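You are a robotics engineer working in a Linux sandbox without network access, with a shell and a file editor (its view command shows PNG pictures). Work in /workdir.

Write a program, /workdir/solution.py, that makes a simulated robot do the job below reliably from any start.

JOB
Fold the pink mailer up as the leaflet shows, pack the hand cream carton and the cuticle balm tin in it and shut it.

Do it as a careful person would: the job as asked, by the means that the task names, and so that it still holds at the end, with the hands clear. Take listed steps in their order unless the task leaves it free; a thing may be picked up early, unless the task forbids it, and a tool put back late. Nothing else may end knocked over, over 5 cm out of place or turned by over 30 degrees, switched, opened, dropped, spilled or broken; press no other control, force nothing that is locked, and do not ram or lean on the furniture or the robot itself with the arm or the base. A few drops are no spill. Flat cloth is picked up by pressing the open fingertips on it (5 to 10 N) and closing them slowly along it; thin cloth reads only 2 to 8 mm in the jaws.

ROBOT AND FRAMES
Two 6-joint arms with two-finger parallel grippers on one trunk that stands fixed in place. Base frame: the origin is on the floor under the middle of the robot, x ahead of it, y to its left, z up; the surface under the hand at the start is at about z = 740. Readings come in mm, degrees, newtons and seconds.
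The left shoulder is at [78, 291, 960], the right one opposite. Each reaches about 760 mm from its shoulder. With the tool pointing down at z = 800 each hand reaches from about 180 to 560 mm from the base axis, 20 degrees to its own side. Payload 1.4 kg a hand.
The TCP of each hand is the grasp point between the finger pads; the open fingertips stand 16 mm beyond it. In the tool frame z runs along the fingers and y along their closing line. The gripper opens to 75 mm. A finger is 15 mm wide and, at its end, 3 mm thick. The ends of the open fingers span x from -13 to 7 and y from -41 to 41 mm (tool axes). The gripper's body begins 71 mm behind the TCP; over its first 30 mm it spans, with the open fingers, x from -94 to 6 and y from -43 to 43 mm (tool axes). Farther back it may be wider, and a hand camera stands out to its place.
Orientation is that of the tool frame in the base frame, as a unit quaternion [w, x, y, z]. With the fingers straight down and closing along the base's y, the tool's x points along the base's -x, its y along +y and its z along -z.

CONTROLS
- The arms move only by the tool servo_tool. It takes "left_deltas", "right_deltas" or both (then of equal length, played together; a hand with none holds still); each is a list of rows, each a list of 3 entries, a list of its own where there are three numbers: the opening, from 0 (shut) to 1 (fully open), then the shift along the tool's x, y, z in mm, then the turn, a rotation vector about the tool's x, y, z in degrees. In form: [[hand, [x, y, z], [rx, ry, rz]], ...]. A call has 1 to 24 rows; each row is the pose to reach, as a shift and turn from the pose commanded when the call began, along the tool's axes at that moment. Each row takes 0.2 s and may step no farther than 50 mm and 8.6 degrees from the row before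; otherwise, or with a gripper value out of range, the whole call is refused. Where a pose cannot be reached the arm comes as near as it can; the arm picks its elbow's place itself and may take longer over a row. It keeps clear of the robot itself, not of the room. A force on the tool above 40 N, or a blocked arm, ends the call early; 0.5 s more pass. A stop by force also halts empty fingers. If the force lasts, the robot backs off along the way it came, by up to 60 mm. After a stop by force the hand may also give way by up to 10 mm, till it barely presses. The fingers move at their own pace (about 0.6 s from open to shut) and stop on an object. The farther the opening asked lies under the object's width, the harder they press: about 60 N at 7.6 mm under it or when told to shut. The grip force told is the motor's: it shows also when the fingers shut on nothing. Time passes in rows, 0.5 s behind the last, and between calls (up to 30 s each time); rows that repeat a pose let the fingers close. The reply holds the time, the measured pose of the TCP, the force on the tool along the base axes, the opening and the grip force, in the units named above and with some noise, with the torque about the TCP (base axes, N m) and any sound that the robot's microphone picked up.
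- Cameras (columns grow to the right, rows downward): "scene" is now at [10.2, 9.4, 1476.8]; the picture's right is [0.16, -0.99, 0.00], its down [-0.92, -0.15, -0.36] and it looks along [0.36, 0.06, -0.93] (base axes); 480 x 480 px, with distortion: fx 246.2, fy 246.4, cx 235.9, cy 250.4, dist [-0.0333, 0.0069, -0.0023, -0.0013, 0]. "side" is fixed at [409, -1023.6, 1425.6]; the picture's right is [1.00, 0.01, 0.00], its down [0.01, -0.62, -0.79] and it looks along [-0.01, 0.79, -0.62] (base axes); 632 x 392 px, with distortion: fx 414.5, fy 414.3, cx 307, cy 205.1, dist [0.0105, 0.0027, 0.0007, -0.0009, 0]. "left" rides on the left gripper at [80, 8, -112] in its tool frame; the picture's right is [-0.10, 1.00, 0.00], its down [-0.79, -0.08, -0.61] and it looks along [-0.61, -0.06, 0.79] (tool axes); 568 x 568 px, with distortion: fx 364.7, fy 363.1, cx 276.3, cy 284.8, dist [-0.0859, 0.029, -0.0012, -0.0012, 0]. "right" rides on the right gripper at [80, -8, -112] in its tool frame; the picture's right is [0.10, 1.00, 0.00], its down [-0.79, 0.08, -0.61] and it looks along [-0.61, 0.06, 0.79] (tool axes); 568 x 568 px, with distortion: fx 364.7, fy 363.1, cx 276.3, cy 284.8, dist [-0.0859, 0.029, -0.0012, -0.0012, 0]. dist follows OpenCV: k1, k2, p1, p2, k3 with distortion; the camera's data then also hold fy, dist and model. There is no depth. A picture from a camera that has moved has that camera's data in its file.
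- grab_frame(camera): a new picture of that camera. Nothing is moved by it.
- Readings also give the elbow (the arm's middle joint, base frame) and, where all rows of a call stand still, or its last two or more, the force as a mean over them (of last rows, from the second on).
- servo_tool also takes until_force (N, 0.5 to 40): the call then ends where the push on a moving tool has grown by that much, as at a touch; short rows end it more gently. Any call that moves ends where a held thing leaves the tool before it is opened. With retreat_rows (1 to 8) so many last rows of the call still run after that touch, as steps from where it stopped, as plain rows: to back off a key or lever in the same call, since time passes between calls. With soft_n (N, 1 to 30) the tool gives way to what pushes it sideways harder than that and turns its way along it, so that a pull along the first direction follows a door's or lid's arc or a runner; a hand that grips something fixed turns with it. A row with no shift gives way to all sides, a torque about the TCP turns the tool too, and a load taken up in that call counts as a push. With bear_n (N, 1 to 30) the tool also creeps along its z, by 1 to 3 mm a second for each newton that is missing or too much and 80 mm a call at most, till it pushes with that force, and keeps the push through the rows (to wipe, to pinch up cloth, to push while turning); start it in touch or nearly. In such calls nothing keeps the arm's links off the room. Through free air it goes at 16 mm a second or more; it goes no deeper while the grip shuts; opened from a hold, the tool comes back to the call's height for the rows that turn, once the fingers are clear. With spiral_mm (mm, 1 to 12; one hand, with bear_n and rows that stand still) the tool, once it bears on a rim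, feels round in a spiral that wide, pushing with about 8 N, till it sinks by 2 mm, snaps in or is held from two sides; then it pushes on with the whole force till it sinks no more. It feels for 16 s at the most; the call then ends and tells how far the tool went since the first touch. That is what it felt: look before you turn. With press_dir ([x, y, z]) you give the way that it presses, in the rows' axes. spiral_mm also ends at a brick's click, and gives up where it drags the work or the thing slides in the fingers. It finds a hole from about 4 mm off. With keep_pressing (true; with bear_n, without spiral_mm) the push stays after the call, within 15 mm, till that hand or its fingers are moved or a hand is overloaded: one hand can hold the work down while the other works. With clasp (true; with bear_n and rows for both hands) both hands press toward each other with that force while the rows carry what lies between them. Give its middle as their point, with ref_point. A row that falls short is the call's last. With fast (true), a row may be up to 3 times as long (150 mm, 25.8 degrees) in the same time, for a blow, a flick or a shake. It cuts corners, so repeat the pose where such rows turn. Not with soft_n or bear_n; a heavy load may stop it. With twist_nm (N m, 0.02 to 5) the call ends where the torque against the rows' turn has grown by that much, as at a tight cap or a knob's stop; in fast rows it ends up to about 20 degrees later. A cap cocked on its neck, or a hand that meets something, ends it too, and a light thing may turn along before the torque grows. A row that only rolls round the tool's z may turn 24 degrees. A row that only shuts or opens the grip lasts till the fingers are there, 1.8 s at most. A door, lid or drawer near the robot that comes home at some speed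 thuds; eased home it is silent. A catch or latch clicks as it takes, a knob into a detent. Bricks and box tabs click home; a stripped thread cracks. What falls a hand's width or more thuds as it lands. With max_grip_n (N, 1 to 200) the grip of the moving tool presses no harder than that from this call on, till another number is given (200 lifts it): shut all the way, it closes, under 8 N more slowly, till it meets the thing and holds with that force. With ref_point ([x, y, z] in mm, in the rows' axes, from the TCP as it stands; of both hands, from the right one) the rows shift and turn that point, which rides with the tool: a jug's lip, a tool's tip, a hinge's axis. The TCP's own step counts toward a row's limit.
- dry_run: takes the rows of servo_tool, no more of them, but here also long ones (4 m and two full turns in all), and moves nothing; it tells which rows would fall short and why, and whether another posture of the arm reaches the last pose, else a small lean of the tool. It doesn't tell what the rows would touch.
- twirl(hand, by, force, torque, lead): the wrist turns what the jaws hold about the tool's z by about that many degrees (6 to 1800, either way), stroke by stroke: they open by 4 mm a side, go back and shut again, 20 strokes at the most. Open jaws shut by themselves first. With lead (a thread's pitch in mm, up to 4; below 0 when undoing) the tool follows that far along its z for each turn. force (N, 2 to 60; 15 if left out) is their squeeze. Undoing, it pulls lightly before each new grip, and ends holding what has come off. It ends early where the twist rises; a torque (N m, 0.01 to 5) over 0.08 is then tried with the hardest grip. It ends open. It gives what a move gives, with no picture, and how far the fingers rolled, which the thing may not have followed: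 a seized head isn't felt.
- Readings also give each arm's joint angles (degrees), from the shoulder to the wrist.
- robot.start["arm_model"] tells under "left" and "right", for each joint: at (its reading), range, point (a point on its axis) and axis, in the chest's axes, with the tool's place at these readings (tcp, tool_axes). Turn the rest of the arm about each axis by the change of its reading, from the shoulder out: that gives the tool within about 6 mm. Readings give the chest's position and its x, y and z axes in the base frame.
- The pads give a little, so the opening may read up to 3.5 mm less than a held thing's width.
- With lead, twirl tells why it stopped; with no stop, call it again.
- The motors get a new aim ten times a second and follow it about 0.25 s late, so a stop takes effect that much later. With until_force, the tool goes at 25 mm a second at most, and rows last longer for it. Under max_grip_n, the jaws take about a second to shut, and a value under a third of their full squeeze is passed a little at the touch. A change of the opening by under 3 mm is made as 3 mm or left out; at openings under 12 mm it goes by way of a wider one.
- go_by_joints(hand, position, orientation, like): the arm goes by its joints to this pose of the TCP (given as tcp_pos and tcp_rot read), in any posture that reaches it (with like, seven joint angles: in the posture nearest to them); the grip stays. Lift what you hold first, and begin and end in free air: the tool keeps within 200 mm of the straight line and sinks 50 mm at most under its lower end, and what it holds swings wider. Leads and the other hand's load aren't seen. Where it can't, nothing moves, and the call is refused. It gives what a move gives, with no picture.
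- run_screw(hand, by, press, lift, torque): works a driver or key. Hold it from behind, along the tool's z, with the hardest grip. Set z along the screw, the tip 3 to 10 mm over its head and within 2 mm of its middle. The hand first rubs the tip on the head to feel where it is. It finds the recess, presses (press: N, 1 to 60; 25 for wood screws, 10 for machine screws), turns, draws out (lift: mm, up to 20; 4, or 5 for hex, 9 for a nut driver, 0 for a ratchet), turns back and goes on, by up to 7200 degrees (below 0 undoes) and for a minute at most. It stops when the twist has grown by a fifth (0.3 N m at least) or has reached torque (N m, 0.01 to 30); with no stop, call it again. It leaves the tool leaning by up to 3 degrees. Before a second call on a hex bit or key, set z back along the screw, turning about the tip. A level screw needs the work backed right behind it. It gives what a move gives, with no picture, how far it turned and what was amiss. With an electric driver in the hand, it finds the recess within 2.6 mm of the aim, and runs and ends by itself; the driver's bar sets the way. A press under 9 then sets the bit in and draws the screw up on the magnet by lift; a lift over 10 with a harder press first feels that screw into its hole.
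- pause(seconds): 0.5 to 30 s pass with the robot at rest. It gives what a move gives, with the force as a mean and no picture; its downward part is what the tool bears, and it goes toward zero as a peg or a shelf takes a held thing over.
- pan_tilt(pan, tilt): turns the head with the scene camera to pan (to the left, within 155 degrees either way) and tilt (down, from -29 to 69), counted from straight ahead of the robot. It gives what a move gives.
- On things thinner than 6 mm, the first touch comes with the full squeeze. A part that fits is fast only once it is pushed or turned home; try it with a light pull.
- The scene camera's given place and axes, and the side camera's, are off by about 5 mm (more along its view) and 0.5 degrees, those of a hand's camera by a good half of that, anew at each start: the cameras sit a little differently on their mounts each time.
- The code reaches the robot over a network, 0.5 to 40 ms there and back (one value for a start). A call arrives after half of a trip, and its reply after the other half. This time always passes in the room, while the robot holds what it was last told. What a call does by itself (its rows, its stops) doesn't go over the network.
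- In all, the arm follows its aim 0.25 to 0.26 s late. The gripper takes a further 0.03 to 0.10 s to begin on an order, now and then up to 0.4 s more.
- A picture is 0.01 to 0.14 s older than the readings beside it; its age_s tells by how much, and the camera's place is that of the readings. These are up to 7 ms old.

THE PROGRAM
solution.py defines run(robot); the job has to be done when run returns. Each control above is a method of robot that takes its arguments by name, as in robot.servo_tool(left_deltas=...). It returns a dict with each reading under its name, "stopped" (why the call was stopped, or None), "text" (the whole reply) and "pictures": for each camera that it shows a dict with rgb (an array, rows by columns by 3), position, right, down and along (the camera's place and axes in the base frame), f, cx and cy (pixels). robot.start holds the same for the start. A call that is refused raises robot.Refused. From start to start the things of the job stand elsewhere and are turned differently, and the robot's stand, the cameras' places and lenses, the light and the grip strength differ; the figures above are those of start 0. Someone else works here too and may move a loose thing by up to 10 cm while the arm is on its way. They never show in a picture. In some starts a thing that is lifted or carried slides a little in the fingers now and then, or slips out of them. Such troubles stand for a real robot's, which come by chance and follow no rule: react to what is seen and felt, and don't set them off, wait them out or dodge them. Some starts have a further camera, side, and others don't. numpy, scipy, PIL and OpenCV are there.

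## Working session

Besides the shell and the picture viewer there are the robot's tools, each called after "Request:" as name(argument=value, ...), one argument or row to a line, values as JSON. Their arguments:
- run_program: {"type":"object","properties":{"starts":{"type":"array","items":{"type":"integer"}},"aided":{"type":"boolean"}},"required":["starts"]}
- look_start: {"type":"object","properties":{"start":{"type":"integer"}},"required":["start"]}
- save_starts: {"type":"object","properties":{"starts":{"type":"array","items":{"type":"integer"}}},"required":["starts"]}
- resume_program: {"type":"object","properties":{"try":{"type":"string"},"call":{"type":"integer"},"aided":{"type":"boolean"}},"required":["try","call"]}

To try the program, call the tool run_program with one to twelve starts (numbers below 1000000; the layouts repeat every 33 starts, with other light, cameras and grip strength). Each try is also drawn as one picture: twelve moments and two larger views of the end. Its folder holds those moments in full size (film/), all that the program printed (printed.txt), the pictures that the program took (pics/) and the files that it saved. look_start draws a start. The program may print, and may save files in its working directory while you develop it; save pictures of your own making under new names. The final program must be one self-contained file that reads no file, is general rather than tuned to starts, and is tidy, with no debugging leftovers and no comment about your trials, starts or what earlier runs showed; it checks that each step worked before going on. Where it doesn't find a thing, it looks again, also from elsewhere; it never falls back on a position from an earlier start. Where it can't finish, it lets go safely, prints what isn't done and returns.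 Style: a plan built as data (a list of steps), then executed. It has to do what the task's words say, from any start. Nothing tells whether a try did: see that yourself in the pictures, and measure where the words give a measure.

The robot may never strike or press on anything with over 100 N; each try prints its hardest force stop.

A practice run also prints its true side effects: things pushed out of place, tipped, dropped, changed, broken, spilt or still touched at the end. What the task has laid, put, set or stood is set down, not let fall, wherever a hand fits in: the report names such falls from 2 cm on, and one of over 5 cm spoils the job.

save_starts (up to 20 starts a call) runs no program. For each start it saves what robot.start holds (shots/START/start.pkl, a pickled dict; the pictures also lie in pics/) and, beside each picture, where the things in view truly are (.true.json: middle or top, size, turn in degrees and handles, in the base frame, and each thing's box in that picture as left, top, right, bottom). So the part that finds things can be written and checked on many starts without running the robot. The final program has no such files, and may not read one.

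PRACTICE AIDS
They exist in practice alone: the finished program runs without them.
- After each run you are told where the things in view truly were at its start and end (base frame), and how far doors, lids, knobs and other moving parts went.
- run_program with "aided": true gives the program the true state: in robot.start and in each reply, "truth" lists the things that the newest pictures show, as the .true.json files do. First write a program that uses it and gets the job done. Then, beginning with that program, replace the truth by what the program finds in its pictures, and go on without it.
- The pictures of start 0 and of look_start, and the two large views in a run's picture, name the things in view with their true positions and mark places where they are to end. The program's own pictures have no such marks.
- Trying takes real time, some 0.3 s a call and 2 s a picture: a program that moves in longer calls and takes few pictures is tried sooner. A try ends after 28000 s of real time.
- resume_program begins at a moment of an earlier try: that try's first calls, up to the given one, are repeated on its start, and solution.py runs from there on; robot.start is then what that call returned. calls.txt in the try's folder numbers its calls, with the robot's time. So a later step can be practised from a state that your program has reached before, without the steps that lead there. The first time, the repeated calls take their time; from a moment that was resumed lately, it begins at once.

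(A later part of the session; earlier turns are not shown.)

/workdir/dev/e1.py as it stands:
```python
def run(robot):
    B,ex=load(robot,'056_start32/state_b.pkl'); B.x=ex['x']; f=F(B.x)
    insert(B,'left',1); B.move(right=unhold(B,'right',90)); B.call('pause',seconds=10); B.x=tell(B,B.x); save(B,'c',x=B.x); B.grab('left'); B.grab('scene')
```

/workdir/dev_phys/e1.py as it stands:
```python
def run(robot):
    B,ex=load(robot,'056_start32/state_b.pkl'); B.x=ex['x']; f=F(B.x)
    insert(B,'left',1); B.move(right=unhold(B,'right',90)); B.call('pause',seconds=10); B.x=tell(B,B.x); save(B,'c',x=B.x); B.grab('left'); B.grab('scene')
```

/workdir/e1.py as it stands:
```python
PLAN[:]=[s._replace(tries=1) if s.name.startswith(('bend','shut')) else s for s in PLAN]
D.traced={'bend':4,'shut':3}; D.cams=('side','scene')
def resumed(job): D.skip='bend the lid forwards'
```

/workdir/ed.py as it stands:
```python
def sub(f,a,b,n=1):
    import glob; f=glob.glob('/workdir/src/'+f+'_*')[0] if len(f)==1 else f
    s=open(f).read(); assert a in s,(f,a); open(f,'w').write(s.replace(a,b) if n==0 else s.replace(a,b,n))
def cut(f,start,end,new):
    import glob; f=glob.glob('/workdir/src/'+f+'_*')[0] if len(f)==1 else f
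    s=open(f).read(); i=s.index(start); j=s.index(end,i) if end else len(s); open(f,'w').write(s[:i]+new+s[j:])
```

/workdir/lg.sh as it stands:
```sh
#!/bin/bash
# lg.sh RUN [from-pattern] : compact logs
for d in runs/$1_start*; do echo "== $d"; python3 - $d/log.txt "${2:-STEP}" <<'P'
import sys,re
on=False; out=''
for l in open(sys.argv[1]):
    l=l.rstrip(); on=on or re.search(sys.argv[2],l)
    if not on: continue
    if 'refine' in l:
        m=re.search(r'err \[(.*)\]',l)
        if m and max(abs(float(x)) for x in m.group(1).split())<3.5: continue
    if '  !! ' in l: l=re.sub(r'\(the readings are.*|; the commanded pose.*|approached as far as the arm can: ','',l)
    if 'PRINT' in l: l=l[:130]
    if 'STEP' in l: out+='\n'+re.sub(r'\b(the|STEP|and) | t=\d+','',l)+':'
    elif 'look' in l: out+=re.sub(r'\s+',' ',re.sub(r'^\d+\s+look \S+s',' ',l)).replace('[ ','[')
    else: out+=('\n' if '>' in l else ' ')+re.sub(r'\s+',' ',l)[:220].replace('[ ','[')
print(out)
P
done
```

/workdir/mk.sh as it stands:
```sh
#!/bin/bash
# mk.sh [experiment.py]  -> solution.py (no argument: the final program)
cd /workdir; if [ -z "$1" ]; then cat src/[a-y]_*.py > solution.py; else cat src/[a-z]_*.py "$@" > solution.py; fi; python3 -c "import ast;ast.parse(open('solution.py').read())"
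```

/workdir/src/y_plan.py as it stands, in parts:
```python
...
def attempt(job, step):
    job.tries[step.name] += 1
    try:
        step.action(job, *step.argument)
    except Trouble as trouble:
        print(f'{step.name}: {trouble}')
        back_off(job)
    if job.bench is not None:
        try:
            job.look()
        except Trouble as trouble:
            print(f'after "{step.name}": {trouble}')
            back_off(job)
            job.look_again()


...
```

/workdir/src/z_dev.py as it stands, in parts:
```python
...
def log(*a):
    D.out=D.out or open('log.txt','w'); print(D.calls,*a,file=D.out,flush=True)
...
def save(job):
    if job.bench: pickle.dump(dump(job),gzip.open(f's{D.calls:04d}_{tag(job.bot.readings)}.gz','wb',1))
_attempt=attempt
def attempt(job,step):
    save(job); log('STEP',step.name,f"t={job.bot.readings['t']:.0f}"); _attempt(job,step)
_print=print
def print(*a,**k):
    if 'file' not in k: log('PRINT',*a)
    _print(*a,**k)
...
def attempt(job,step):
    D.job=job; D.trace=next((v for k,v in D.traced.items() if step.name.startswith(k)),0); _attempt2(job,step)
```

```bash
cd /workdir; cat > p.py <<'EOF'
exec(open('ed.py').read())
sub('y',"""    except Trouble as trouble:
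        print(f'Stopped:""","""    except Exception as trouble:
        print(f'Stopped:""")
sub('z',"def attempt(job,step):\n    save(job); log('STEP',step.name,f\"t={job.bot.readings['t']:.0f}\"); _attempt(job,step)","def attempt(job,step):\n    save(job); log('STEP',step.name,f\"t={job.bot.readings['t']:.0f}\")\n    try: _attempt(job,step)\n    except Trouble: raise\n    except Exception: log(traceback.format_exc()); raise")
EOF
python3 p.py; echo "D.subst=False" > e1.py; ./mk.sh e1.py
```

```text
(no output)
```

Request:
run_program(
  starts=[27,0,4,29,7,1,17,32],
  aided=true,
)

```text
start 27: the program ran to its end; ended at 167 s after 153 calls; force stops 0; side effects: none; picture: runs/080_start27/film.png
truly, at the start (base frame, mm): pink mailer middle [511.0, -17.0, 741.0], turned 42.0 degrees; hand cream carton middle [706.0, 242.0, 750.0], turned -108.0 degrees; pink mailer inside top [509.0, -14.0, 743.0], turned 42.0 degrees; cuticle balm tin middle [648.0, -320.0, 749.0], turned -41.0 degrees; pink mailer tuck flap middle [341.0, 176.0, 741.0], turned to -0.0 degrees (shut 90.0, open 0.0); pink mailer right lid wing middle [474.0, 184.0, 741.0], turned to 0.0 degrees (shut 90.0, open 0.0); pink mailer left inner wall middle [366.0, -146.0, 741.0], turned to 0.0 degrees (shut 90.0, open 0.0); pink mailer lid middle [396.0, 114.0, 741.0], turned to -0.0 degrees (shut 90.0, open 0.0)
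truly, at the end (base frame, mm): pink mailer middle [511.0, -17.0, 741.0], turned 42.0 degrees; hand cream carton middle [731.0, 226.0, 750.0], turned -139.0 degrees; pink mailer inside top [509.0, -14.0, 743.0], turned 42.0 degrees; cuticle balm tin middle [648.0, -320.0, 749.0], turned -41.0 degrees; pink mailer tuck flap middle [341.0, 176.0, 741.0], turned to -0.0 degrees (shut 90.0, open 0.0); pink mailer left inner wall middle [366.0, -146.0, 741.0], turned to 0.0 degrees (shut 90.0, open 0.0)
truly, parts that move: pink mailer tuck flap turns from 90 (shut) to 0 (open) degrees: -0 at the start, -0 to -0 on the way, -0 at the end; pink mailer right lid wing turns from 90 (shut) to 0 (open) degrees: 0 at the start, 0 to 0 on the way, 0 at the end; pink mailer left inner wall turns from 90 (shut) to 0 (open) degrees: 0 at the start, 0 to 0 on the way, 0 at the end; pink mailer lid turns from 90 (shut) to 0 (open) degrees: -0 at the start, -0 to -0 on the way, -0 at the end; pink mailer right back ear turns from 90 (shut) to 0 (open) degrees: 0 at the start, 0 to 0 on the way, 0 at the end; pink mailer back wall turns from 90 (shut) to 0 (open) degrees: -0 at the start, -0 to -0 on the way, -0 at the end; pink mailer left lid wing turns from 90 (shut) to 0 (open) degrees: 0 at the start, 0 to 0 on the way, 0 at the end; pink mailer right outer wall turns from 90 (shut) to 0 (open) degrees: -0 at the start, -0 to -0 on the way, -0 at the end
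put the hand cream carton aside: the hand cream carton is out of reach
put the hand cream carton aside: the hand cream carton is out of reach
put the hand cream carton aside: the hand cream carton is out of reach
put the hand cream carton aside: the hand cream carton is out of reach
put the hand cream carton aside: the hand cream carton is out of reach
put the hand cream carton aside: the hand cream carton is out of reach
put the hand cream carton aside: the hand cream carton is out of reach
put the hand cream carton aside: the hand cream carton is out of reach
put the hand cream carton aside: the hand cream carton is out of reach
put the hand cream carton aside: the hand cream carton is out of reach
put the hand cream carton aside: the hand cream carton is out of reach
Stopped: could not put the hand cream carton aside. Not done: put the hand cream carton aside; put the cuticle balm tin aside; lay the blank sideways; lift the front wall; lift the tuck flap; raise the back wall; fold the front and the back wall up; turn the box to face the robot; lift the left side; lift the right side; fold the left ears in; fold the right ears in; set the walls upright; raise the left side; raise the right side; roll the left side in; roll the right side in; pack the hand cream carton; pack the cuticle balm tin; fold the left wing; fold the right wing; fold the tuck flap; bend the lid forwards; shut the lid.

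start 0: the program ran to its end; ended at 937 s after 513 calls; force stops 6, the hardest at 40 N; side effects: none; picture: runs/080_start0/film.png
truly, at the start (base frame, mm): pink mailer middle [294.0, 53.0, 741.0], turned -39.0 degrees; hand cream carton middle [205.0, 356.0, 750.0], turned -161.0 degrees; pink mailer inside top [297.0, 56.0, 743.0], turned -39.0 degrees; cuticle balm tin middle [430.0, -261.0, 749.0], turned 11.0 degrees; pink mailer right front ear middle [330.0, -86.0, 741.0], turned to -0.0 degrees (shut 90.0, open 0.0); pink mailer right outer wall middle [392.0, -25.0, 741.0], turned to -0.0 degrees (shut 90.0, open 0.0); pink mailer right wall top middle [419.0, -46.0, 741.0], turned to 0.0 degrees (shut 90.0, open 0.0); pink mailer front wall middle [239.0, -15.0, 741.0], turned to 0.0 degrees (shut 90.0, open 0.0); pink mailer right inner wall middle [446.0, -68.0, 741.0], turned to 0.0 degrees (shut 90.0, open 0.0); pink mailer left back ear middle [259.0, 193.0, 741.0], turned to 0.0 degrees (shut 90.0, open 0.0); pink mailer back wall middle [349.0, 122.0, 741.0], turned to -0.0 degrees (shut 90.0, open 0.0); pink mailer left outer wall middle [197.0, 131.0, 741.0], turned to -0.0 degrees (shut 90.0, open 0.0); pink mailer left lid wing middle [321.0, 256.0, 741.0], turned to 0.0 degrees (shut 90.0, open 0.0); pink mailer lid middle [403.0, 190.0, 741.0], turned to -0.0 degrees (shut 90.0, open 0.0); pink mailer left wall top middle [169.0, 153.0, 741.0], turned to -0.0 degrees (shut 90.0, open 0.0); pink mailer right back ear middle [438.0, 49.0, 741.0], turned to 0.0 degrees (shut 90.0, open 0.0)
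truly, at the end (base frame, mm): pink mailer middle [427.0, 28.0, 741.0], turned -70.0 degrees; hand cream carton middle [430.0, 465.0, 750.0], turned 113.0 degrees; pink mailer inside top [431.0, 29.0, 743.0], turned -70.0 degrees; cuticle balm tin middle [382.0, -391.0, 749.0], turned -12.0 degrees; pink mailer left inner wall middle [362.0, 208.0, 754.0], turned to 22.1 degrees (shut 90.0, open 0.0); leaflet middle [676.0, -493.0, 873.0], turned -98.0 degrees; pink mailer left wall top middle [373.0, 178.0, 742.0], turned to 0.2 degrees (shut 90.0, open 0.0); pink mailer left lid wing middle [477.0, 158.0, 855.0], turned to 0.2 degrees (shut 90.0, open 0.0)
truly, parts that move: pink mailer right front ear turns from 90 (shut) to 0 (open) degrees: -0 at the start, -6.6 to 5.8 on the way, 3.7 at the end; pink mailer right outer wall turns from 90 (shut) to 0 (open) degrees: -0 at the start, -0.2 to 2.4 on the way, 0 at the end; pink mailer right wall top turns from 90 (shut) to 0 (open) degrees: 0 at the start, -1.6 to 10.2 on the way, 1 at the end; pink mailer front wall turns from 90 (shut) to 0 (open) degrees: 0 at the start, -0.2 to 139.3 on the way, 82.9 at the end; pink mailer right inner wall turns from 90 (shut) to 0 (open) degrees: 0 at the start, 0 to 125.4 on the way, 75.6 at the end; pink mailer left back ear turns from 90 (shut) to 0 (open) degrees: 0 at the start, -13.7 to 143.3 on the way, 83.6 at the end; pink mailer back wall turns from 90 (shut) to 0 (open) degrees: -0 at the start, -0.1 to 142.7 on the way, 73.1 at the end; pink mailer left outer wall turns from 90 (shut) to 0 (open) degrees: -0 at the start, -0.2 to 0.7 on the way, 0.4 at the end
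put the cuticle balm tin aside: stopped in row 3 (right hand): the force on the tool passed its limit at 40 N (the readings are from after the stop); the commanded pose is now the measured one
lay the blank sideways: stopped in row 7 (right hand): the force on the tool passed its limit at 40 N (the readings are from after the stop); the commanded pose is now the measured one
lift the front wall: stopped in row 15 (right hand): the force on the tool passed its limit at 40 N (the readings are from after the stop); the commanded pose is now the measured one
raise the back wall: stopped in row 1 (right hand): the force on the tool passed its limit at 40 N (the readings are from after the stop); the commanded pose is now the measured one
fold the right ears in: stopped in row 14 (left hand): the force on the tool passed its limit at 40 N (the readings are from after the stop); the commanded pose is now the measured one
fold the right ears in: stopped in row 18 (left hand): the force on the tool passed its limit at 40 N (the readings are from after the stop); the commanded pose is now the measured one
Stopped: could not fold the right ears in. Not done: fold the right ears in; set the walls upright; raise the left side; raise the right side; roll the left side in; roll the right side in; pack the hand cream carton; pack the cuticle balm tin; fold the left wing; fold the right wing; fold the tuck flap; bend the lid forwards; shut the lid.

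start 4: the program ran to its end; ended at 687 s after 457 calls; force stops 0; side effects: none; picture: runs/080_start4/film.png
truly, at the start (base frame, mm): pink mailer middle [282.0, 25.0, 741.0], turned -118.0 degrees; hand cream carton middle [222.0, 319.0, 750.0], turned 94.0 degrees; pink mailer inside top [285.0, 23.0, 743.0], turned -118.0 degrees; cuticle balm tin middle [411.0, -252.0, 749.0], turned 1.0 degrees; pink mailer left inner wall middle [374.0, 196.0, 741.0], turned to 0.0 degrees (shut 90.0, open 0.0); pink mailer left wall top middle [358.0, 166.0, 741.0], turned to 0.0 degrees (shut 90.0, open 0.0); pink mailer left outer wall middle [341.0, 135.0, 741.0], turned to -0.0 degrees (shut 90.0, open 0.0); pink mailer left front ear middle [260.0, 167.0, 741.0], turned to -0.0 degrees (shut 90.0, open 0.0); pink mailer left back ear middle [413.0, 85.0, 741.0], turned to 0.0 degrees (shut 90.0, open 0.0); pink mailer front wall middle [205.0, 67.0, 741.0], turned to 0.0 degrees (shut 90.0, open 0.0); pink mailer left lid wing middle [486.0, 34.0, 741.0], turned to 0.0 degrees (shut 90.0, open 0.0); pink mailer back wall middle [359.0, -17.0, 741.0], turned to -0.0 degrees (shut 90.0, open 0.0); pink mailer lid middle [435.0, -58.0, 741.0], turned to -0.0 degrees (shut 90.0, open 0.0); pink mailer right front ear middle [151.0, -35.0, 741.0], turned to -0.0 degrees (shut 90.0, open 0.0); pink mailer right lid wing middle [385.0, -151.0, 741.0], turned to 0.0 degrees (shut 90.0, open 0.0); pink mailer right inner wall middle [189.0, -146.0, 741.0], turned to 0.0 degrees (shut 90.0, open 0.0)
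truly, at the end (base frame, mm): pink mailer middle [282.0, 25.0, 741.0], turned -118.0 degrees; hand cream carton middle [222.0, 319.0, 750.0], turned 94.0 degrees; pink mailer inside top [285.0, 23.0, 743.0], turned -118.0 degrees; cuticle balm tin middle [411.0, -252.0, 749.0], turned 1.0 degrees; leaflet middle [649.0, -393.0, 873.0], turned -78.0 degrees; pink mailer left inner wall middle [374.0, 196.0, 741.0], turned to 0.0 degrees (shut 90.0, open 0.0); pink mailer left front ear middle [260.0, 167.0, 741.0], turned to -0.0 degrees (shut 90.0, open 0.0); pink mailer left wall top middle [358.0, 166.0, 741.0], turned to 0.0 degrees (shut 90.0, open 0.0); pink mailer right lid wing middle [385.0, -151.0, 741.0], turned to 0.0 degrees (shut 90.0, open 0.0)
truly, parts that move: pink mailer left inner wall turns from 90 (shut) to 0 (open) degrees: 0 at the start, 0 to 0 on the way, 0 at the end; pink mailer left wall top turns from 90 (shut) to 0 (open) degrees: 0 at the start, 0 to 0 on the way, 0 at the end; pink mailer left outer wall turns from 90 (shut) to 0 (open) degrees: -0 at the start, -0 to -0 on the way, -0 at the end; pink mailer left front ear turns from 90 (shut) to 0 (open) degrees: -0 at the start, -0 to -0 on the way, -0 at the end; pink mailer left back ear turns from 90 (shut) to 0 (open) degrees: 0 at the start, 0 to 0 on the way, 0 at the end; pink mailer front wall turns from 90 (shut) to 0 (open) degrees: 0 at the start, 0 to 0 on the way, 0 at the end; pink mailer left lid wing turns from 90 (shut) to 0 (open) degrees: 0 at the start, 0 to 0 on the way, 0 at the end; pink mailer back wall turns from 90 (shut) to 0 (open) degrees: -0 at the start, -0 to -0 on the way, -0 at the end
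put the hand cream carton aside: the hand cream carton is not in sight
put the hand cream carton aside: the hand cream carton is not in sight
put the hand cream carton aside: the hand cream carton is not in sight
put the hand cream carton aside: the hand cream carton is not in sight
put the hand cream carton aside: the hand cream carton is not in sight
put the hand cream carton aside: the hand cream carton is not in sight
put the hand cream carton aside: the hand cream carton is not in sight
put the hand cream carton aside: the hand cream carton is not in sight
put the hand cream carton aside: the hand cream carton is not in sight
put the hand cream carton aside: the hand cream carton is not in sight
put the hand cream carton aside: the hand cream carton is not in sight
put the hand cream carton aside: the hand cream carton is not in sight
Stopped: could not put the hand cream carton aside. Not done: put the hand cream carton aside; put the cuticle balm tin aside; lay the blank sideways; lift the front wall; lift the tuck flap; raise the back wall; fold the front and the back wall up; turn the box to face the robot; lift the left side; lift the right side; fold the left ears in; fold the right ears in; set the walls upright; raise the left side; raise the right side; roll the left side in; roll the right side in; pack the hand cream carton; pack the cuticle balm tin; fold the left wing; fold the right wing; fold the tuck flap; bend the lid forwards; shut the lid.

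start 29: the program ran to its end; ended at 916 s after 460 calls; force stops 0; side effects: none; picture: runs/080_start29/film.png
truly, at the start (base frame, mm): pink mailer middle [429.0, 98.0, 741.0], turned -79.0 degrees; hand cream carton middle [581.0, 365.0, 750.0], turned 95.0 degrees; pink mailer inside top [433.0, 98.0, 743.0], turned -79.0 degrees; cuticle balm tin middle [341.0, -161.0, 749.0], turned -153.0 degrees; pink mailer left front ear middle [322.0, 194.0, 741.0], turned to -0.0 degrees (shut 90.0, open 0.0); pink mailer left wall top middle [398.0, 255.0, 741.0], turned to 0.0 degrees (shut 90.0, open 0.0); pink mailer right front ear middle [366.0, -32.0, 741.0], turned to -0.0 degrees (shut 90.0, open 0.0); pink mailer left inner wall middle [392.0, 288.0, 741.0], turned to 0.0 degrees (shut 90.0, open 0.0); pink mailer left outer wall middle [405.0, 220.0, 741.0], turned to -0.0 degrees (shut 90.0, open 0.0); pink mailer front wall middle [343.0, 81.0, 741.0], turned to 0.0 degrees (shut 90.0, open 0.0); pink mailer right outer wall middle [453.0, -25.0, 741.0], turned to -0.0 degrees (shut 90.0, open 0.0); pink mailer left back ear middle [492.0, 227.0, 741.0], turned to 0.0 degrees (shut 90.0, open 0.0); pink mailer right wall top middle [460.0, -59.0, 741.0], turned to 0.0 degrees (shut 90.0, open 0.0); pink mailer right inner wall middle [466.0, -93.0, 741.0], turned to 0.0 degrees (shut 90.0, open 0.0); pink mailer back wall middle [515.0, 115.0, 741.0], turned to -0.0 degrees (shut 90.0, open 0.0); pink mailer right back ear middle [536.0, 2.0, 741.0], turned to 0.0 degrees (shut 90.0, open 0.0)
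truly, at the end (base frame, mm): pink mailer middle [420.0, -6.0, 741.0], turned -106.0 degrees; hand cream carton middle [359.0, 445.0, 750.0], turned 24.0 degrees; pink mailer inside top [424.0, -7.0, 743.0], turned -106.0 degrees; cuticle balm tin middle [368.0, -391.0, 749.0], turned 164.0 degrees; pink mailer right inner wall middle [367.0, -187.0, 759.0], turned to 34.1 degrees (shut 90.0, open 0.0); pink mailer right wall top middle [375.0, -159.0, 742.0], turned to -0.2 degrees (shut 90.0, open 0.0); pink mailer right lid wing middle [477.0, -132.0, 855.0], turned to 0.1 degrees (shut 90.0, open 0.0)
truly, parts that move: pink mailer left front ear turns from 90 (shut) to 0 (open) degrees: -0 at the start, -5.8 to 10.9 on the way, 4 at the end; pink mailer left wall top turns from 90 (shut) to 0 (open) degrees: 0 at the start, -1.6 to 4.2 on the way, -1.5 at the end; pink mailer right front ear turns from 90 (shut) to 0 (open) degrees: -0 at the start, -5.8 to 0.1 on the way, -0.8 at the end; pink mailer left inner wall turns from 90 (shut) to 0 (open) degrees: 0 at the start, 0 to 125.5 on the way, 62.9 at the end; pink mailer left outer wall turns from 90 (shut) to 0 (open) degrees: -0 at the start, -0.1 to 2.3 on the way, 0.1 at the end; pink mailer front wall turns from 90 (shut) to 0 (open) degrees: 0 at the start, 0 to 138.8 on the way, 82.3 at the end; pink mailer right outer wall turns from 90 (shut) to 0 (open) degrees: -0 at the start, -0.1 to 0.3 on the way, 0.1 at the end; pink mailer left back ear turns from 90 (shut) to 0 (open) degrees: 0 at the start, -13.1 to 0.4 on the way, -1 at the end
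Stopped: could not fold the left ears in. Not done: fold the left ears in; fold the right ears in; set the walls upright; raise the left side; raise the right side; roll the left side in; roll the right side in; pack the hand cream carton; pack the cuticle balm tin; fold the left wing; fold the right wing; fold the tuck flap; bend the lid forwards; shut the lid.

start 7: the program ran to its end; ended at 859 s after 431 calls; force stops 1, the hardest at 40 N; side effects: none; picture: runs/080_start7/film.png
truly, at the start (base frame, mm): pink mailer middle [459.0, -76.0, 741.0], turned 25.0 degrees; hand cream carton middle [701.0, 196.0, 750.0], turned 177.0 degrees; pink mailer inside top [457.0, -72.0, 743.0], turned 25.0 degrees; cuticle balm tin middle [585.0, -236.0, 749.0], turned -21.0 degrees; pink mailer tuck flap middle [349.0, 156.0, 741.0], turned to -0.0 degrees (shut 90.0, open 0.0); pink mailer left front ear middle [392.0, -204.0, 741.0], turned to -0.0 degrees (shut 90.0, open 0.0); pink mailer right lid wing middle [479.0, 127.0, 741.0], turned to 0.0 degrees (shut 90.0, open 0.0); pink mailer left inner wall middle [284.0, -159.0, 741.0], turned to -0.0 degrees (shut 90.0, open 0.0)
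truly, at the end (base frame, mm): pink mailer middle [443.0, -13.0, 741.0], turned -108.0 degrees; hand cream carton middle [382.0, 402.0, 750.0], turned -164.0 degrees; pink mailer inside top [446.0, -14.0, 743.0], turned -108.0 degrees; cuticle balm tin middle [366.0, -397.0, 749.0], turned -46.0 degrees; pink mailer right inner wall middle [385.0, -192.0, 759.0], turned to 34.7 degrees (shut 90.0, open 0.0); pink mailer right wall top middle [393.0, -165.0, 742.0], turned to -0.2 degrees (shut 90.0, open 0.0)
truly, parts that move: pink mailer tuck flap turns from 90 (shut) to 0 (open) degrees: -0 at the start, -0 to 64.4 on the way, 22.7 at the end; pink mailer left front ear turns from 90 (shut) to 0 (open) degrees: -0 at the start, -6.1 to 8.7 on the way, 2.8 at the end; pink mailer right lid wing turns from 90 (shut) to 0 (open) degrees: 0 at the start, 0 to 0.1 on the way, 0.1 at the end; pink mailer left inner wall turns from 90 (shut) to 0 (open) degrees: -0 at the start, -0.1 to 139.7 on the way, 62.2 at the end; pink mailer lid turns from 90 (shut) to 0 (open) degrees: -0 at the start, -0.3 to 7.3 on the way, 0.1 at the end; pink mailer right back ear turns from 90 (shut) to 0 (open) degrees: 0 at the start, -11.4 to 0.1 on the way, -0.9 at the end; pink mailer back wall turns from 90 (shut) to 0 (open) degrees: -0 at the start, -0.1 to 141.7 on the way, 72.9 at the end; pink mailer left lid wing turns from 90 (shut) to 0 (open) degrees: 0 at the start, 0 to 0.5 on the way, 0.4 at the end
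lift the front wall: stopped in row 3 (right hand): the force on the tool passed its limit at 40 N (the readings are from after the stop); the commanded pose is now the measured one
Stopped: could not fold the left ears in. Not done: fold the left ears in; fold the right ears in; set the walls upright; raise the left side; raise the right side; roll the left side in; roll the right side in; pack the hand cream carton; pack the cuticle balm tin; fold the left wing; fold the right wing; fold the tuck flap; bend the lid forwards; shut the lid.

start 1: the program ran to its end; ended at 895 s after 444 calls; force stops 1, the hardest at 40 N; side effects: none; picture: runs/080_start1/film.png
truly, at the start (base frame, mm): pink mailer middle [389.0, 54.0, 741.0], turned -93.0 degrees; hand cream carton middle [630.0, 233.0, 750.0], turned 1.0 degrees; pink mailer inside top [393.0, 54.0, 743.0], turned -93.0 degrees; cuticle balm tin middle [442.0, -331.0, 749.0], turned 108.0 degrees; pink mailer right inner wall middle [380.0, -140.0, 741.0], turned to 0.0 degrees (shut 90.0, open 0.0); pink mailer right wall top middle [382.0, -106.0, 741.0], turned to 0.0 degrees (shut 90.0, open 0.0); pink mailer right front ear middle [297.0, -57.0, 741.0], turned to -0.0 degrees (shut 90.0, open 0.0); pink mailer right outer wall middle [383.0, -71.0, 741.0], turned to -0.0 degrees (shut 90.0, open 0.0); pink mailer right back ear middle [470.0, -65.0, 741.0], turned to 0.0 degrees (shut 90.0, open 0.0); pink mailer front wall middle [301.0, 58.0, 741.0], turned to 0.0 degrees (shut 90.0, open 0.0); pink mailer back wall middle [477.0, 50.0, 741.0], turned to -0.0 degrees (shut 90.0, open 0.0); pink mailer right lid wing middle [559.0, -59.0, 741.0], turned to 0.0 degrees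 (shut 90.0, open 0.0); pink mailer left inner wall middle [398.0, 248.0, 741.0], turned to 0.0 degrees (shut 90.0, open 0.0); pink mailer left wall top middle [396.0, 214.0, 741.0], turned to 0.0 degrees (shut 90.0, open 0.0); pink mailer left front ear middle [308.0, 173.0, 741.0], turned to -0.0 degrees (shut 90.0, open 0.0); pink mailer lid middle [563.0, 46.0, 741.0], turned to -0.0 degrees (shut 90.0, open 0.0)
truly, at the end (base frame, mm): pink mailer middle [437.0, 17.0, 741.0], turned -71.0 degrees; hand cream carton middle [375.0, 401.0, 750.0], turned 19.0 degrees; pink mailer inside top [441.0, 18.0, 743.0], turned -71.0 degrees; cuticle balm tin middle [442.0, -331.0, 749.0], turned 108.0 degrees; pink mailer left inner wall middle [374.0, 195.0, 759.0], turned to 32.5 degrees (shut 90.0, open 0.0); pink mailer left wall top middle [384.0, 168.0, 742.0], turned to -0.1 degrees (shut 90.0, open 0.0); pink mailer left lid wing middle [489.0, 147.0, 854.0], turned to 0.1 degrees (shut 90.0, open 0.0)
truly, parts that move: pink mailer right inner wall turns from 90 (shut) to 0 (open) degrees: 0 at the start, 0 to 125.6 on the way, 61.3 at the end; pink mailer right wall top turns from 90 (shut) to 0 (open) degrees: 0 at the start, -1.5 to 9.6 on the way, -1.5 at the end; pink mailer right front ear turns from 90 (shut) to 0 (open) degrees: -0 at the start, -5.5 to 7.3 on the way, 3.1 at the end; pink mailer right outer wall turns from 90 (shut) to 0 (open) degrees: -0 at the start, -0.1 to 2.4 on the way, 0.1 at the end; pink mailer right back ear turns from 90 (shut) to 0 (open) degrees: 0 at the start, -13.5 to 0.1 on the way, -0.1 at the end; pink mailer front wall turns from 90 (shut) to 0 (open) degrees: 0 at the start, 0 to 138.7 on the way, 82.3 at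 the end; pink mailer back wall turns from 90 (shut) to 0 (open) degrees: -0 at the start, -0 to 142.6 on the way, 72.6 at the end; pink mailer right lid wing turns from 90 (shut) to 0 (open) degrees: 0 at the start, 0 to 0.2 on the way, 0.1 at the end
fold the right ears in: stopped in row 4 (left hand): the force on the tool passed its limit at 40 N (the readings are from after the stop); the commanded pose is now the measured one
Stopped: could not fold the right ears in. Not done: fold the right ears in; set the walls upright; raise the left side; raise the right side; roll the left side in; roll the right side in; pack the hand cream carton; pack the cuticle balm tin; fold the left wing; fold the right wing; fold the tuck flap; bend the lid forwards; shut the lid.

start 17: the program ran to its end; ended at 1226 s after 675 calls; force stops 3, the hardest at 40 N; side effects: none; picture: runs/080_start17/film.png
truly, at the start (base frame, mm): pink mailer middle [462.0, -70.0, 741.0], turned 116.0 degrees; hand cream carton middle [389.0, 368.0, 750.0], turned 140.0 degrees; pink mailer inside top [459.0, -72.0, 743.0], turned 116.0 degrees; cuticle balm tin middle [323.0, -374.0, 749.0], turned 11.0 degrees; pink mailer left lid wing middle [353.0, -242.0, 741.0], turned to 0.0 degrees (shut 90.0, open 0.0); pink mailer lid middle [306.0, -148.0, 741.0], turned to -0.0 degrees (shut 90.0, open 0.0); pink mailer back wall middle [383.0, -109.0, 741.0], turned to -0.0 degrees (shut 90.0, open 0.0); pink mailer left back ear middle [436.0, -212.0, 741.0], turned to 0.0 degrees (shut 90.0, open 0.0); pink mailer tuck flap middle [232.0, -184.0, 741.0], turned to -0.0 degrees (shut 90.0, open 0.0); pink mailer right lid wing middle [259.0, -54.0, 741.0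], turned to 0.0 degrees (shut 90.0, open 0.0); pink mailer left outer wall middle [518.0, -182.0, 741.0], turned to -0.0 degrees (shut 90.0, open 0.0); pink mailer right back ear middle [334.0, -6.0, 741.0], turned to 0.0 degrees (shut 90.0, open 0.0); pink mailer left wall top middle [533.0, -213.0, 741.0], turned to 0.0 degrees (shut 90.0, open 0.0); pink mailer left inner wall middle [549.0, -244.0, 741.0], turned to 0.0 degrees (shut 90.0, open 0.0); pink mailer right outer wall middle [407.0, 42.0, 741.0], turned to -0.0 degrees (shut 90.0, open 0.0); pink mailer left front ear middle [591.0, -134.0, 741.0], turned to -0.0 degrees (shut 90.0, open 0.0)
truly, at the end (base frame, mm): pink mailer middle [426.0, 2.0, 741.0], turned -91.0 degrees; hand cream carton middle [428.0, 36.0, 753.0], turned 178.0 degrees; pink mailer inside top [430.0, 2.0, 743.0], turned -91.0 degrees; cuticle balm tin middle [426.0, -25.0, 752.0], turned 26.0 degrees; leaflet middle [695.0, -478.0, 873.0], turned -91.0 degrees
truly, parts that move: pink mailer left lid wing turns from 90 (shut) to 0 (open) degrees: 0 at the start, 0 to 166.8 on the way, 97.6 at the end; pink mailer lid turns from 90 (shut) to 0 (open) degrees: -0 at the start, -5.5 to 91.5 on the way, 91.5 at the end; pink mailer back wall turns from 90 (shut) to 0 (open) degrees: -0 at the start, -0.6 to 142 on the way, 90.9 at the end; pink mailer left back ear turns from 90 (shut) to 0 (open) degrees: 0 at the start, -12.1 to 145.6 on the way, 89.5 at the end; pink mailer tuck flap turns from 90 (shut) to 0 (open) degrees: -0 at the start, -0 to 109.8 on the way, 88.1 at the end; pink mailer right lid wing turns from 90 (shut) to 0 (open) degrees: 0 at the start, 0 to 162.3 on the way, 96.2 at the end; pink mailer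 left outer wall turns from 90 (shut) to 0 (open) degrees: -0 at the start, -0.1 to 90.4 on the way, 89.6 at the end; pink mailer right back ear turns from 90 (shut) to 0 (open) degrees: 0 at the start, -12.1 to 145.4 on the way, 89.5 at the end
lay the blank sideways: stopped in row 8 (left hand): the force on the tool passed its limit at 40 N (the readings are from after the stop); the commanded pose is now the measured one
lift the left side: stopped in row 12 (left hand): the force on the tool passed its limit at 40 N (the readings are from after the stop); the commanded pose is now the measured one
pack the cuticle balm tin: stopped in row 3 (right hand): the force on the tool passed its limit at 40 N (the readings are from after the stop); the commanded pose is now the measured one

start 32: the program ran to its end; ended at 1283 s after 686 calls; force stops 0; side effects: none; picture: runs/080_start32/film.png
truly, at the start (base frame, mm): pink mailer middle [424.0, -33.0, 741.0], turned -81.0 degrees; hand cream carton middle [510.0, 248.0, 750.0], turned -178.0 degrees; pink mailer inside top [427.0, -32.0, 743.0], turned -81.0 degrees; cuticle balm tin middle [546.0, -325.0, 749.0], turned -139.0 degrees; pink mailer left inner wall middle [393.0, 159.0, 741.0], turned to 0.0 degrees (shut 90.0, open 0.0); pink mailer right inner wall middle [454.0, -224.0, 741.0], turned to 0.0 degrees (shut 90.0, open 0.0); pink mailer left wall top middle [399.0, 125.0, 741.0], turned to 0.0 degrees (shut 90.0, open 0.0); pink mailer right wall top middle [448.0, -191.0, 741.0], turned to 0.0 degrees (shut 90.0, open 0.0); pink mailer right front ear middle [356.0, -160.0, 741.0], turned to -0.0 degrees (shut 90.0, open 0.0)
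truly, at the end (base frame, mm): pink mailer middle [420.0, 46.0, 741.0], turned -99.0 degrees; hand cream carton middle [420.0, 83.0, 753.0], turned 171.0 degrees; pink mailer inside top [424.0, 45.0, 743.0], turned -99.0 degrees; cuticle balm tin middle [415.0, 19.0, 752.0], turned -145.0 degrees; pink mailer left wall top middle [434.0, 135.0, 805.0], turned to 88.2 degrees (shut 90.0, open 0.0); pink mailer left front ear middle [403.0, 140.0, 772.0], turned to 89.5 degrees (shut 90.0, open 0.0)
truly, parts that move: pink mailer left inner wall turns from 90 (shut) to 0 (open) degrees: 0 at the start, 0 to 132.5 on the way, 91.2 at the end; pink mailer right inner wall turns from 90 (shut) to 0 (open) degrees: 0 at the start, 0 to 136.3 on the way, 88.1 at the end; pink mailer left wall top turns from 90 (shut) to 0 (open) degrees: 0 at the start, -3.4 to 90.2 on the way, 88.2 at the end; pink mailer right wall top turns from 90 (shut) to 0 (open) degrees: 0 at the start, -3.4 to 92.7 on the way, 91.2 at the end; pink mailer right front ear turns from 90 (shut) to 0 (open) degrees: -0 at the start, -6.8 to 151.4 on the way, 89.5 at the end; pink mailer left lid wing turns from 90 (shut) to 0 (open) degrees: 0 at the start, 0 to 158.2 on the way, 93.6 at the end; pink mailer left back ear turns from 90 (shut) to 0 (open) degrees: 0 at the start, -12.5 to 146.5 on the way, 89.5 at the end; pink mailer left outer wall turns from 90 (shut) to 0 (open) degrees: -0 at the start, -0.2 to 90.5 on the way, 89.6 at the end
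```

```bash
cd /workdir; for s in 29 7 1 0; do ./lg.sh 080 "turn the box" | awk "/== runs\/080_start$s\$/{f=1;next} /^==/{f=0} f" | cut -c1-210; done
```

```text
259 turn box to face robot: [414.3 -11.3 284.2] err[-0.8 0.6 -0.2] front~82 back~79 tuck=24
270 turn box to face robot: [420.5 1.6 270.2] err[-0.4 0.2 -0. ] front~82 back~78 tuck~26
280 lift left side: [420.5 3.6 270.2] err[-0.6 0.1 -0. ] front~82 back~78 tuck~26 LI=21
292 lift left side: [420.5 5.6 270.2] err[-0.1 -0.2 0.2] front~82 back~78 tuck~26 LI=63
305 lift right side: [421.6 6.6 270.2] err[-0.8 0.3 0.1] front~82 back~77 tuck~26 LI=62 RI=19
317 lift right side: [423.5 3.6 269.2] err[0.2 -0.7 0.3] front~82 back~77 tuck~25 LI=62 RI=35
331 fold left ears in: [437.3 -10.6 253.2] err[-0.3 1.4 0.4] front~81 back~76 tuck=24(+3) LI=56 RI=34
356 turn box to face robot: [420.4 -1.4 269.2] err[0.2 -0.3 0.3] front~80 back~76 tuck~26 LI=56 RI=34
366 fold left ears in: [436.2 -17.6 251.2] err[-0.7 0.5 -0. ] front~74 back~74 tuck=24(+3) LI=59(-3) RI=34
390 turn box to face robot: [418.4 -2.4 269.2] err[0.2 -0.2 0.2] front~75 back~74 tuck~25 LFE=3 LI=59 RI=34
400 fold left ears in: [431.3 -13.6 253.2] err[-0.9 0. 0.3] front~82 back~74 tuck=24(+3) LFE=4 LT=-2(+5) LI=61(-4) RI=34
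424 turn box to face robot: [418.4 -1.4 269.2] err[-0.2 0. 0.3] front~82 back~74 tuck~25 LFE=4 LT=-1(+4) LI=62(-4) RI=34
434 fold left ears in: [431.3 -13.6 253.2] err[-1.1 0.7 -0.1] front~82 back~73 tuck=24(+3) LFE=4 LO=0(+4) LT=-2(+5) LI=63(-7) RI=34 459 PRINT Stopped: could not fold the left ears in. Not done: fold the left ea

237 turn box to face robot: [433.3 -8.7 -73.5] err[1. -0.5 -0.7] front~81 back~80 tuck=22
248 turn box to face robot: [437.2 2.4 -89.5] err[0.2 -0.7 -0.4] front~80 back~78 tuck~24
258 lift left side: [437.2 1.4 -89.5] err[0.3 0.2 -0.2] front~80 back~77 tuck~24 LI=21
270 lift left side: [437.2 4.4 -89.5] err[0.7 0.1 -0.2] front~80 back~77 tuck~23 LI=61
282 lift right side: [437.2 4.4 -89.5] err[0.7 0.4 -0.1] front~80 back~77 tuck~24 LI=61 RI=20
294 lift right side: [438.2 3.4 -89.5] err[0.7 -0.3 -0.3] front~80 back~77 tuck~23 LI=60 RI=36
306 fold left ears in: [453.3 -8.5 -106.5] err[0.5 0.4 -0.6] front~78 back~76 tuck=23 LI=56 RI=35
330 turn box to face robot: [437.3 0.4 -89.5] err[0.8 -0.6 -0.8] front~77 back~75 tuck~24 LI=56 RI=35
340 fold left ears in: [451.5 -22.5 -108.5] err[0.7 0.2 -0.3] front~76 back~74 tuck=23 LI=56 RI=35
364 turn box to face robot: [435.3 -2.6 -90.5] err[1.2 -0.2 -0. ] front~75 back~74 tuck~24 LI=57 RI=35
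374 fold left ears in: [450.4 -15.5 -107.5] err[0.1 0.8 -0.5] front~79 back~74 tuck=23 LFE=3 LT=-1(+4) LI=60(-3) RI=35
397 turn box to face robot: [436.3 -1.6 -90.5] err[0.7 -0.4 -0.1] front~78 back~73 tuck~23 LFE=3 LT=-1(+4) LI=60(-3) RI=35
407 fold left ears in: [450.4 -13.5 -107.5] err[-0. 0.4 -0.3] front~80 back~73 tuck=23 LFE=3 LT=-1(+6) LI=62(-5) RI=35 430 PRINT Stopped: could not fold the left ears in. Not done: fold the left ears in; fold t

220 turn box to face robot: [413.3 -12.9 285.7] err[-0.8 -0.7 -0.7] front~81 back~81 tuck=24
231 turn box to face robot: [416.4 0.1 270.7] err[0.6 1.3 -0.3] front~81 back~79 tuck~26
241 lift left side: [417.4 -0.9 270.7] err[-0.3 1.2 0. ] front~81 back~79 tuck~26 LI=18 RI=-0(+3)
254 lift left side: [417.4 1.1 271.7] err[-0.1 -0.3 -0.3] front~81 back~78 tuck~25 LI=34
270 lift right side: [417.4 0.1 271.7] err[0.2 0.8 -0.4] front~81 back~78 tuck~25 LT=-0(+3) LI=34 RI=20
284 lift right side: [418.4 -0.9 271.7] err[0.4 1.5 -0.7] front~81 back~79 tuck~25 LT=-0(+3) LI=34 RT=1 RI=61
299 fold left ears in: [418.4 0.1 271.7] err[-0.8 -0. -0.8] front~76 back~68 tuck~25 LFE=88 LBE=86 LI=34 RT=1 RI=61(-3)
323 fold right ears in: 336 !! ['stopped in row 4 (left hand): the force on the tool passed its limit at 40 N  338 PRINT fold the right ears in: stopped in row 4 (left hand): the force on the tool passed its li
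350 fold right ears in: 363 !! ['the right forearm leant on something, up to 8 N'] [435.6 43. 300.7] err[0.2 -0.7 -0.4] front=82 back~69 tuck=24 LFE=88 LBE=85 LI=33 RI=55
374 turn box to face robot: [416.4 -0.9 270.7] err[-0.9 0.2 -0.2] front~79 back~71 tuck~25 LFE=88 LBE=85 LI=33 RI=55
384 fold right ears in: [427.5 24. 290.7] err[-0.5 -0. 0. ] front~83 back~71 tuck=24(+3) LFE=88 LBE=85 LI=32 RFE=4 RT=1(+3) RI=76(-18)
409 turn box to face robot: [418.4 2.1 270.7] err[-0.9 0.2 -0.5] front~82 back~72 tuck~25 LFE=88 LBE=85 LI=32 RFE=4 RT=1(+11) RI=76(-10)
419 fold right ears in: [430.4 14. 288.7] err[-0.7 0. 0.1] front~82 back~73 tuck=24 LFE=88 LBE=85 LI=32 RFE=3 RT=-2(+6) RI=61(-4) 443 PRINT Stopped: could not fold the right ears in. Not done: fold the right ea

289 turn box to face robot: [412.8 -12.9 285.2] err[-0.1 -2. 0.2] front~83 back~80 tuck=23
300 turn box to face robot: [421. 2. 271.2] err[0.8 -2. -0.7] front~82 back~80 tuck~24
310 lift left side: [421. 2. 271.2] err[0.6 -1.1 -0.5] front~83 back~79 tuck~24 LI=23
322 lift right side: [421. 4. 270.2] err[0.7 -1.8 0.2] front~83 back~79 tuck~24 LI=23 RI=19
337 lift right side: [420. -0. 271.2] err[1. -0.5 -0.5] front~83 back~79 tuck~24 LI=23 RT=1 RI=60
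352 fold left ears in: [421. 1. 271.2] err[-0.6 -1.2 -0.6] front~75 back~69 tuck~24 LFE=88 LBE=85 LI=23 RI=60
377 fold right ears in: 389 !! ['the right forearm leant on something, up to 5 N'] [434.1 10.8 288.2] err[-0.4 -2.1 0. ] front~80 back~70 tuck=23 LFE=88 LBE=84 LI=22 RI=55
400 turn box to face robot: [420.1 7. 271.2] err[-0.3 -1.5 -0.6] front~79 back~71 tuck~24 LFE=88 LBE=84 LI=22 RI=55
410 fold right ears in: 424 !! ['the right forearm leant on something, up to 12 N'] 425 !! ['stopped in row 14 (left hand): the force on the tool passed its limit at 40 N  427 PRINT fold the right ears in: stop
439 turn box to face robot: [421. 4. 271.2] err[-1. -0.9 -0.5] front~82 back~72 tuck~24 LFE=87 LBE=84 LI=22 RFE=4 RI=72(-18)
449 fold right ears in: 463 !! ['stopped in row 18 (left hand): the force on the tool passed its limit at 40 N  465 PRINT fold the right ears in: stopped in row 18 (left hand): the force on the tool passed its 
477 turn box to face robot: [420. 4. 270.2] err[-0.7 -0.8 0.2] front~82 back~72 tuck~24 LFE=87 LBE=84 LI=22 RFE=4 RT=1(+9) RI=72(-7)
487 fold right ears in: [430.3 21.8 289.2] err[-0.5 -1.7 -0.4] front~83 back~73 tuck=23 LFE=87 LBE=84 LI=22 RFE=4 RT=1(+12) RI=76(-10) 512 PRINT Stopped: could not fold the right ears in. Not done: fold the rig
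```

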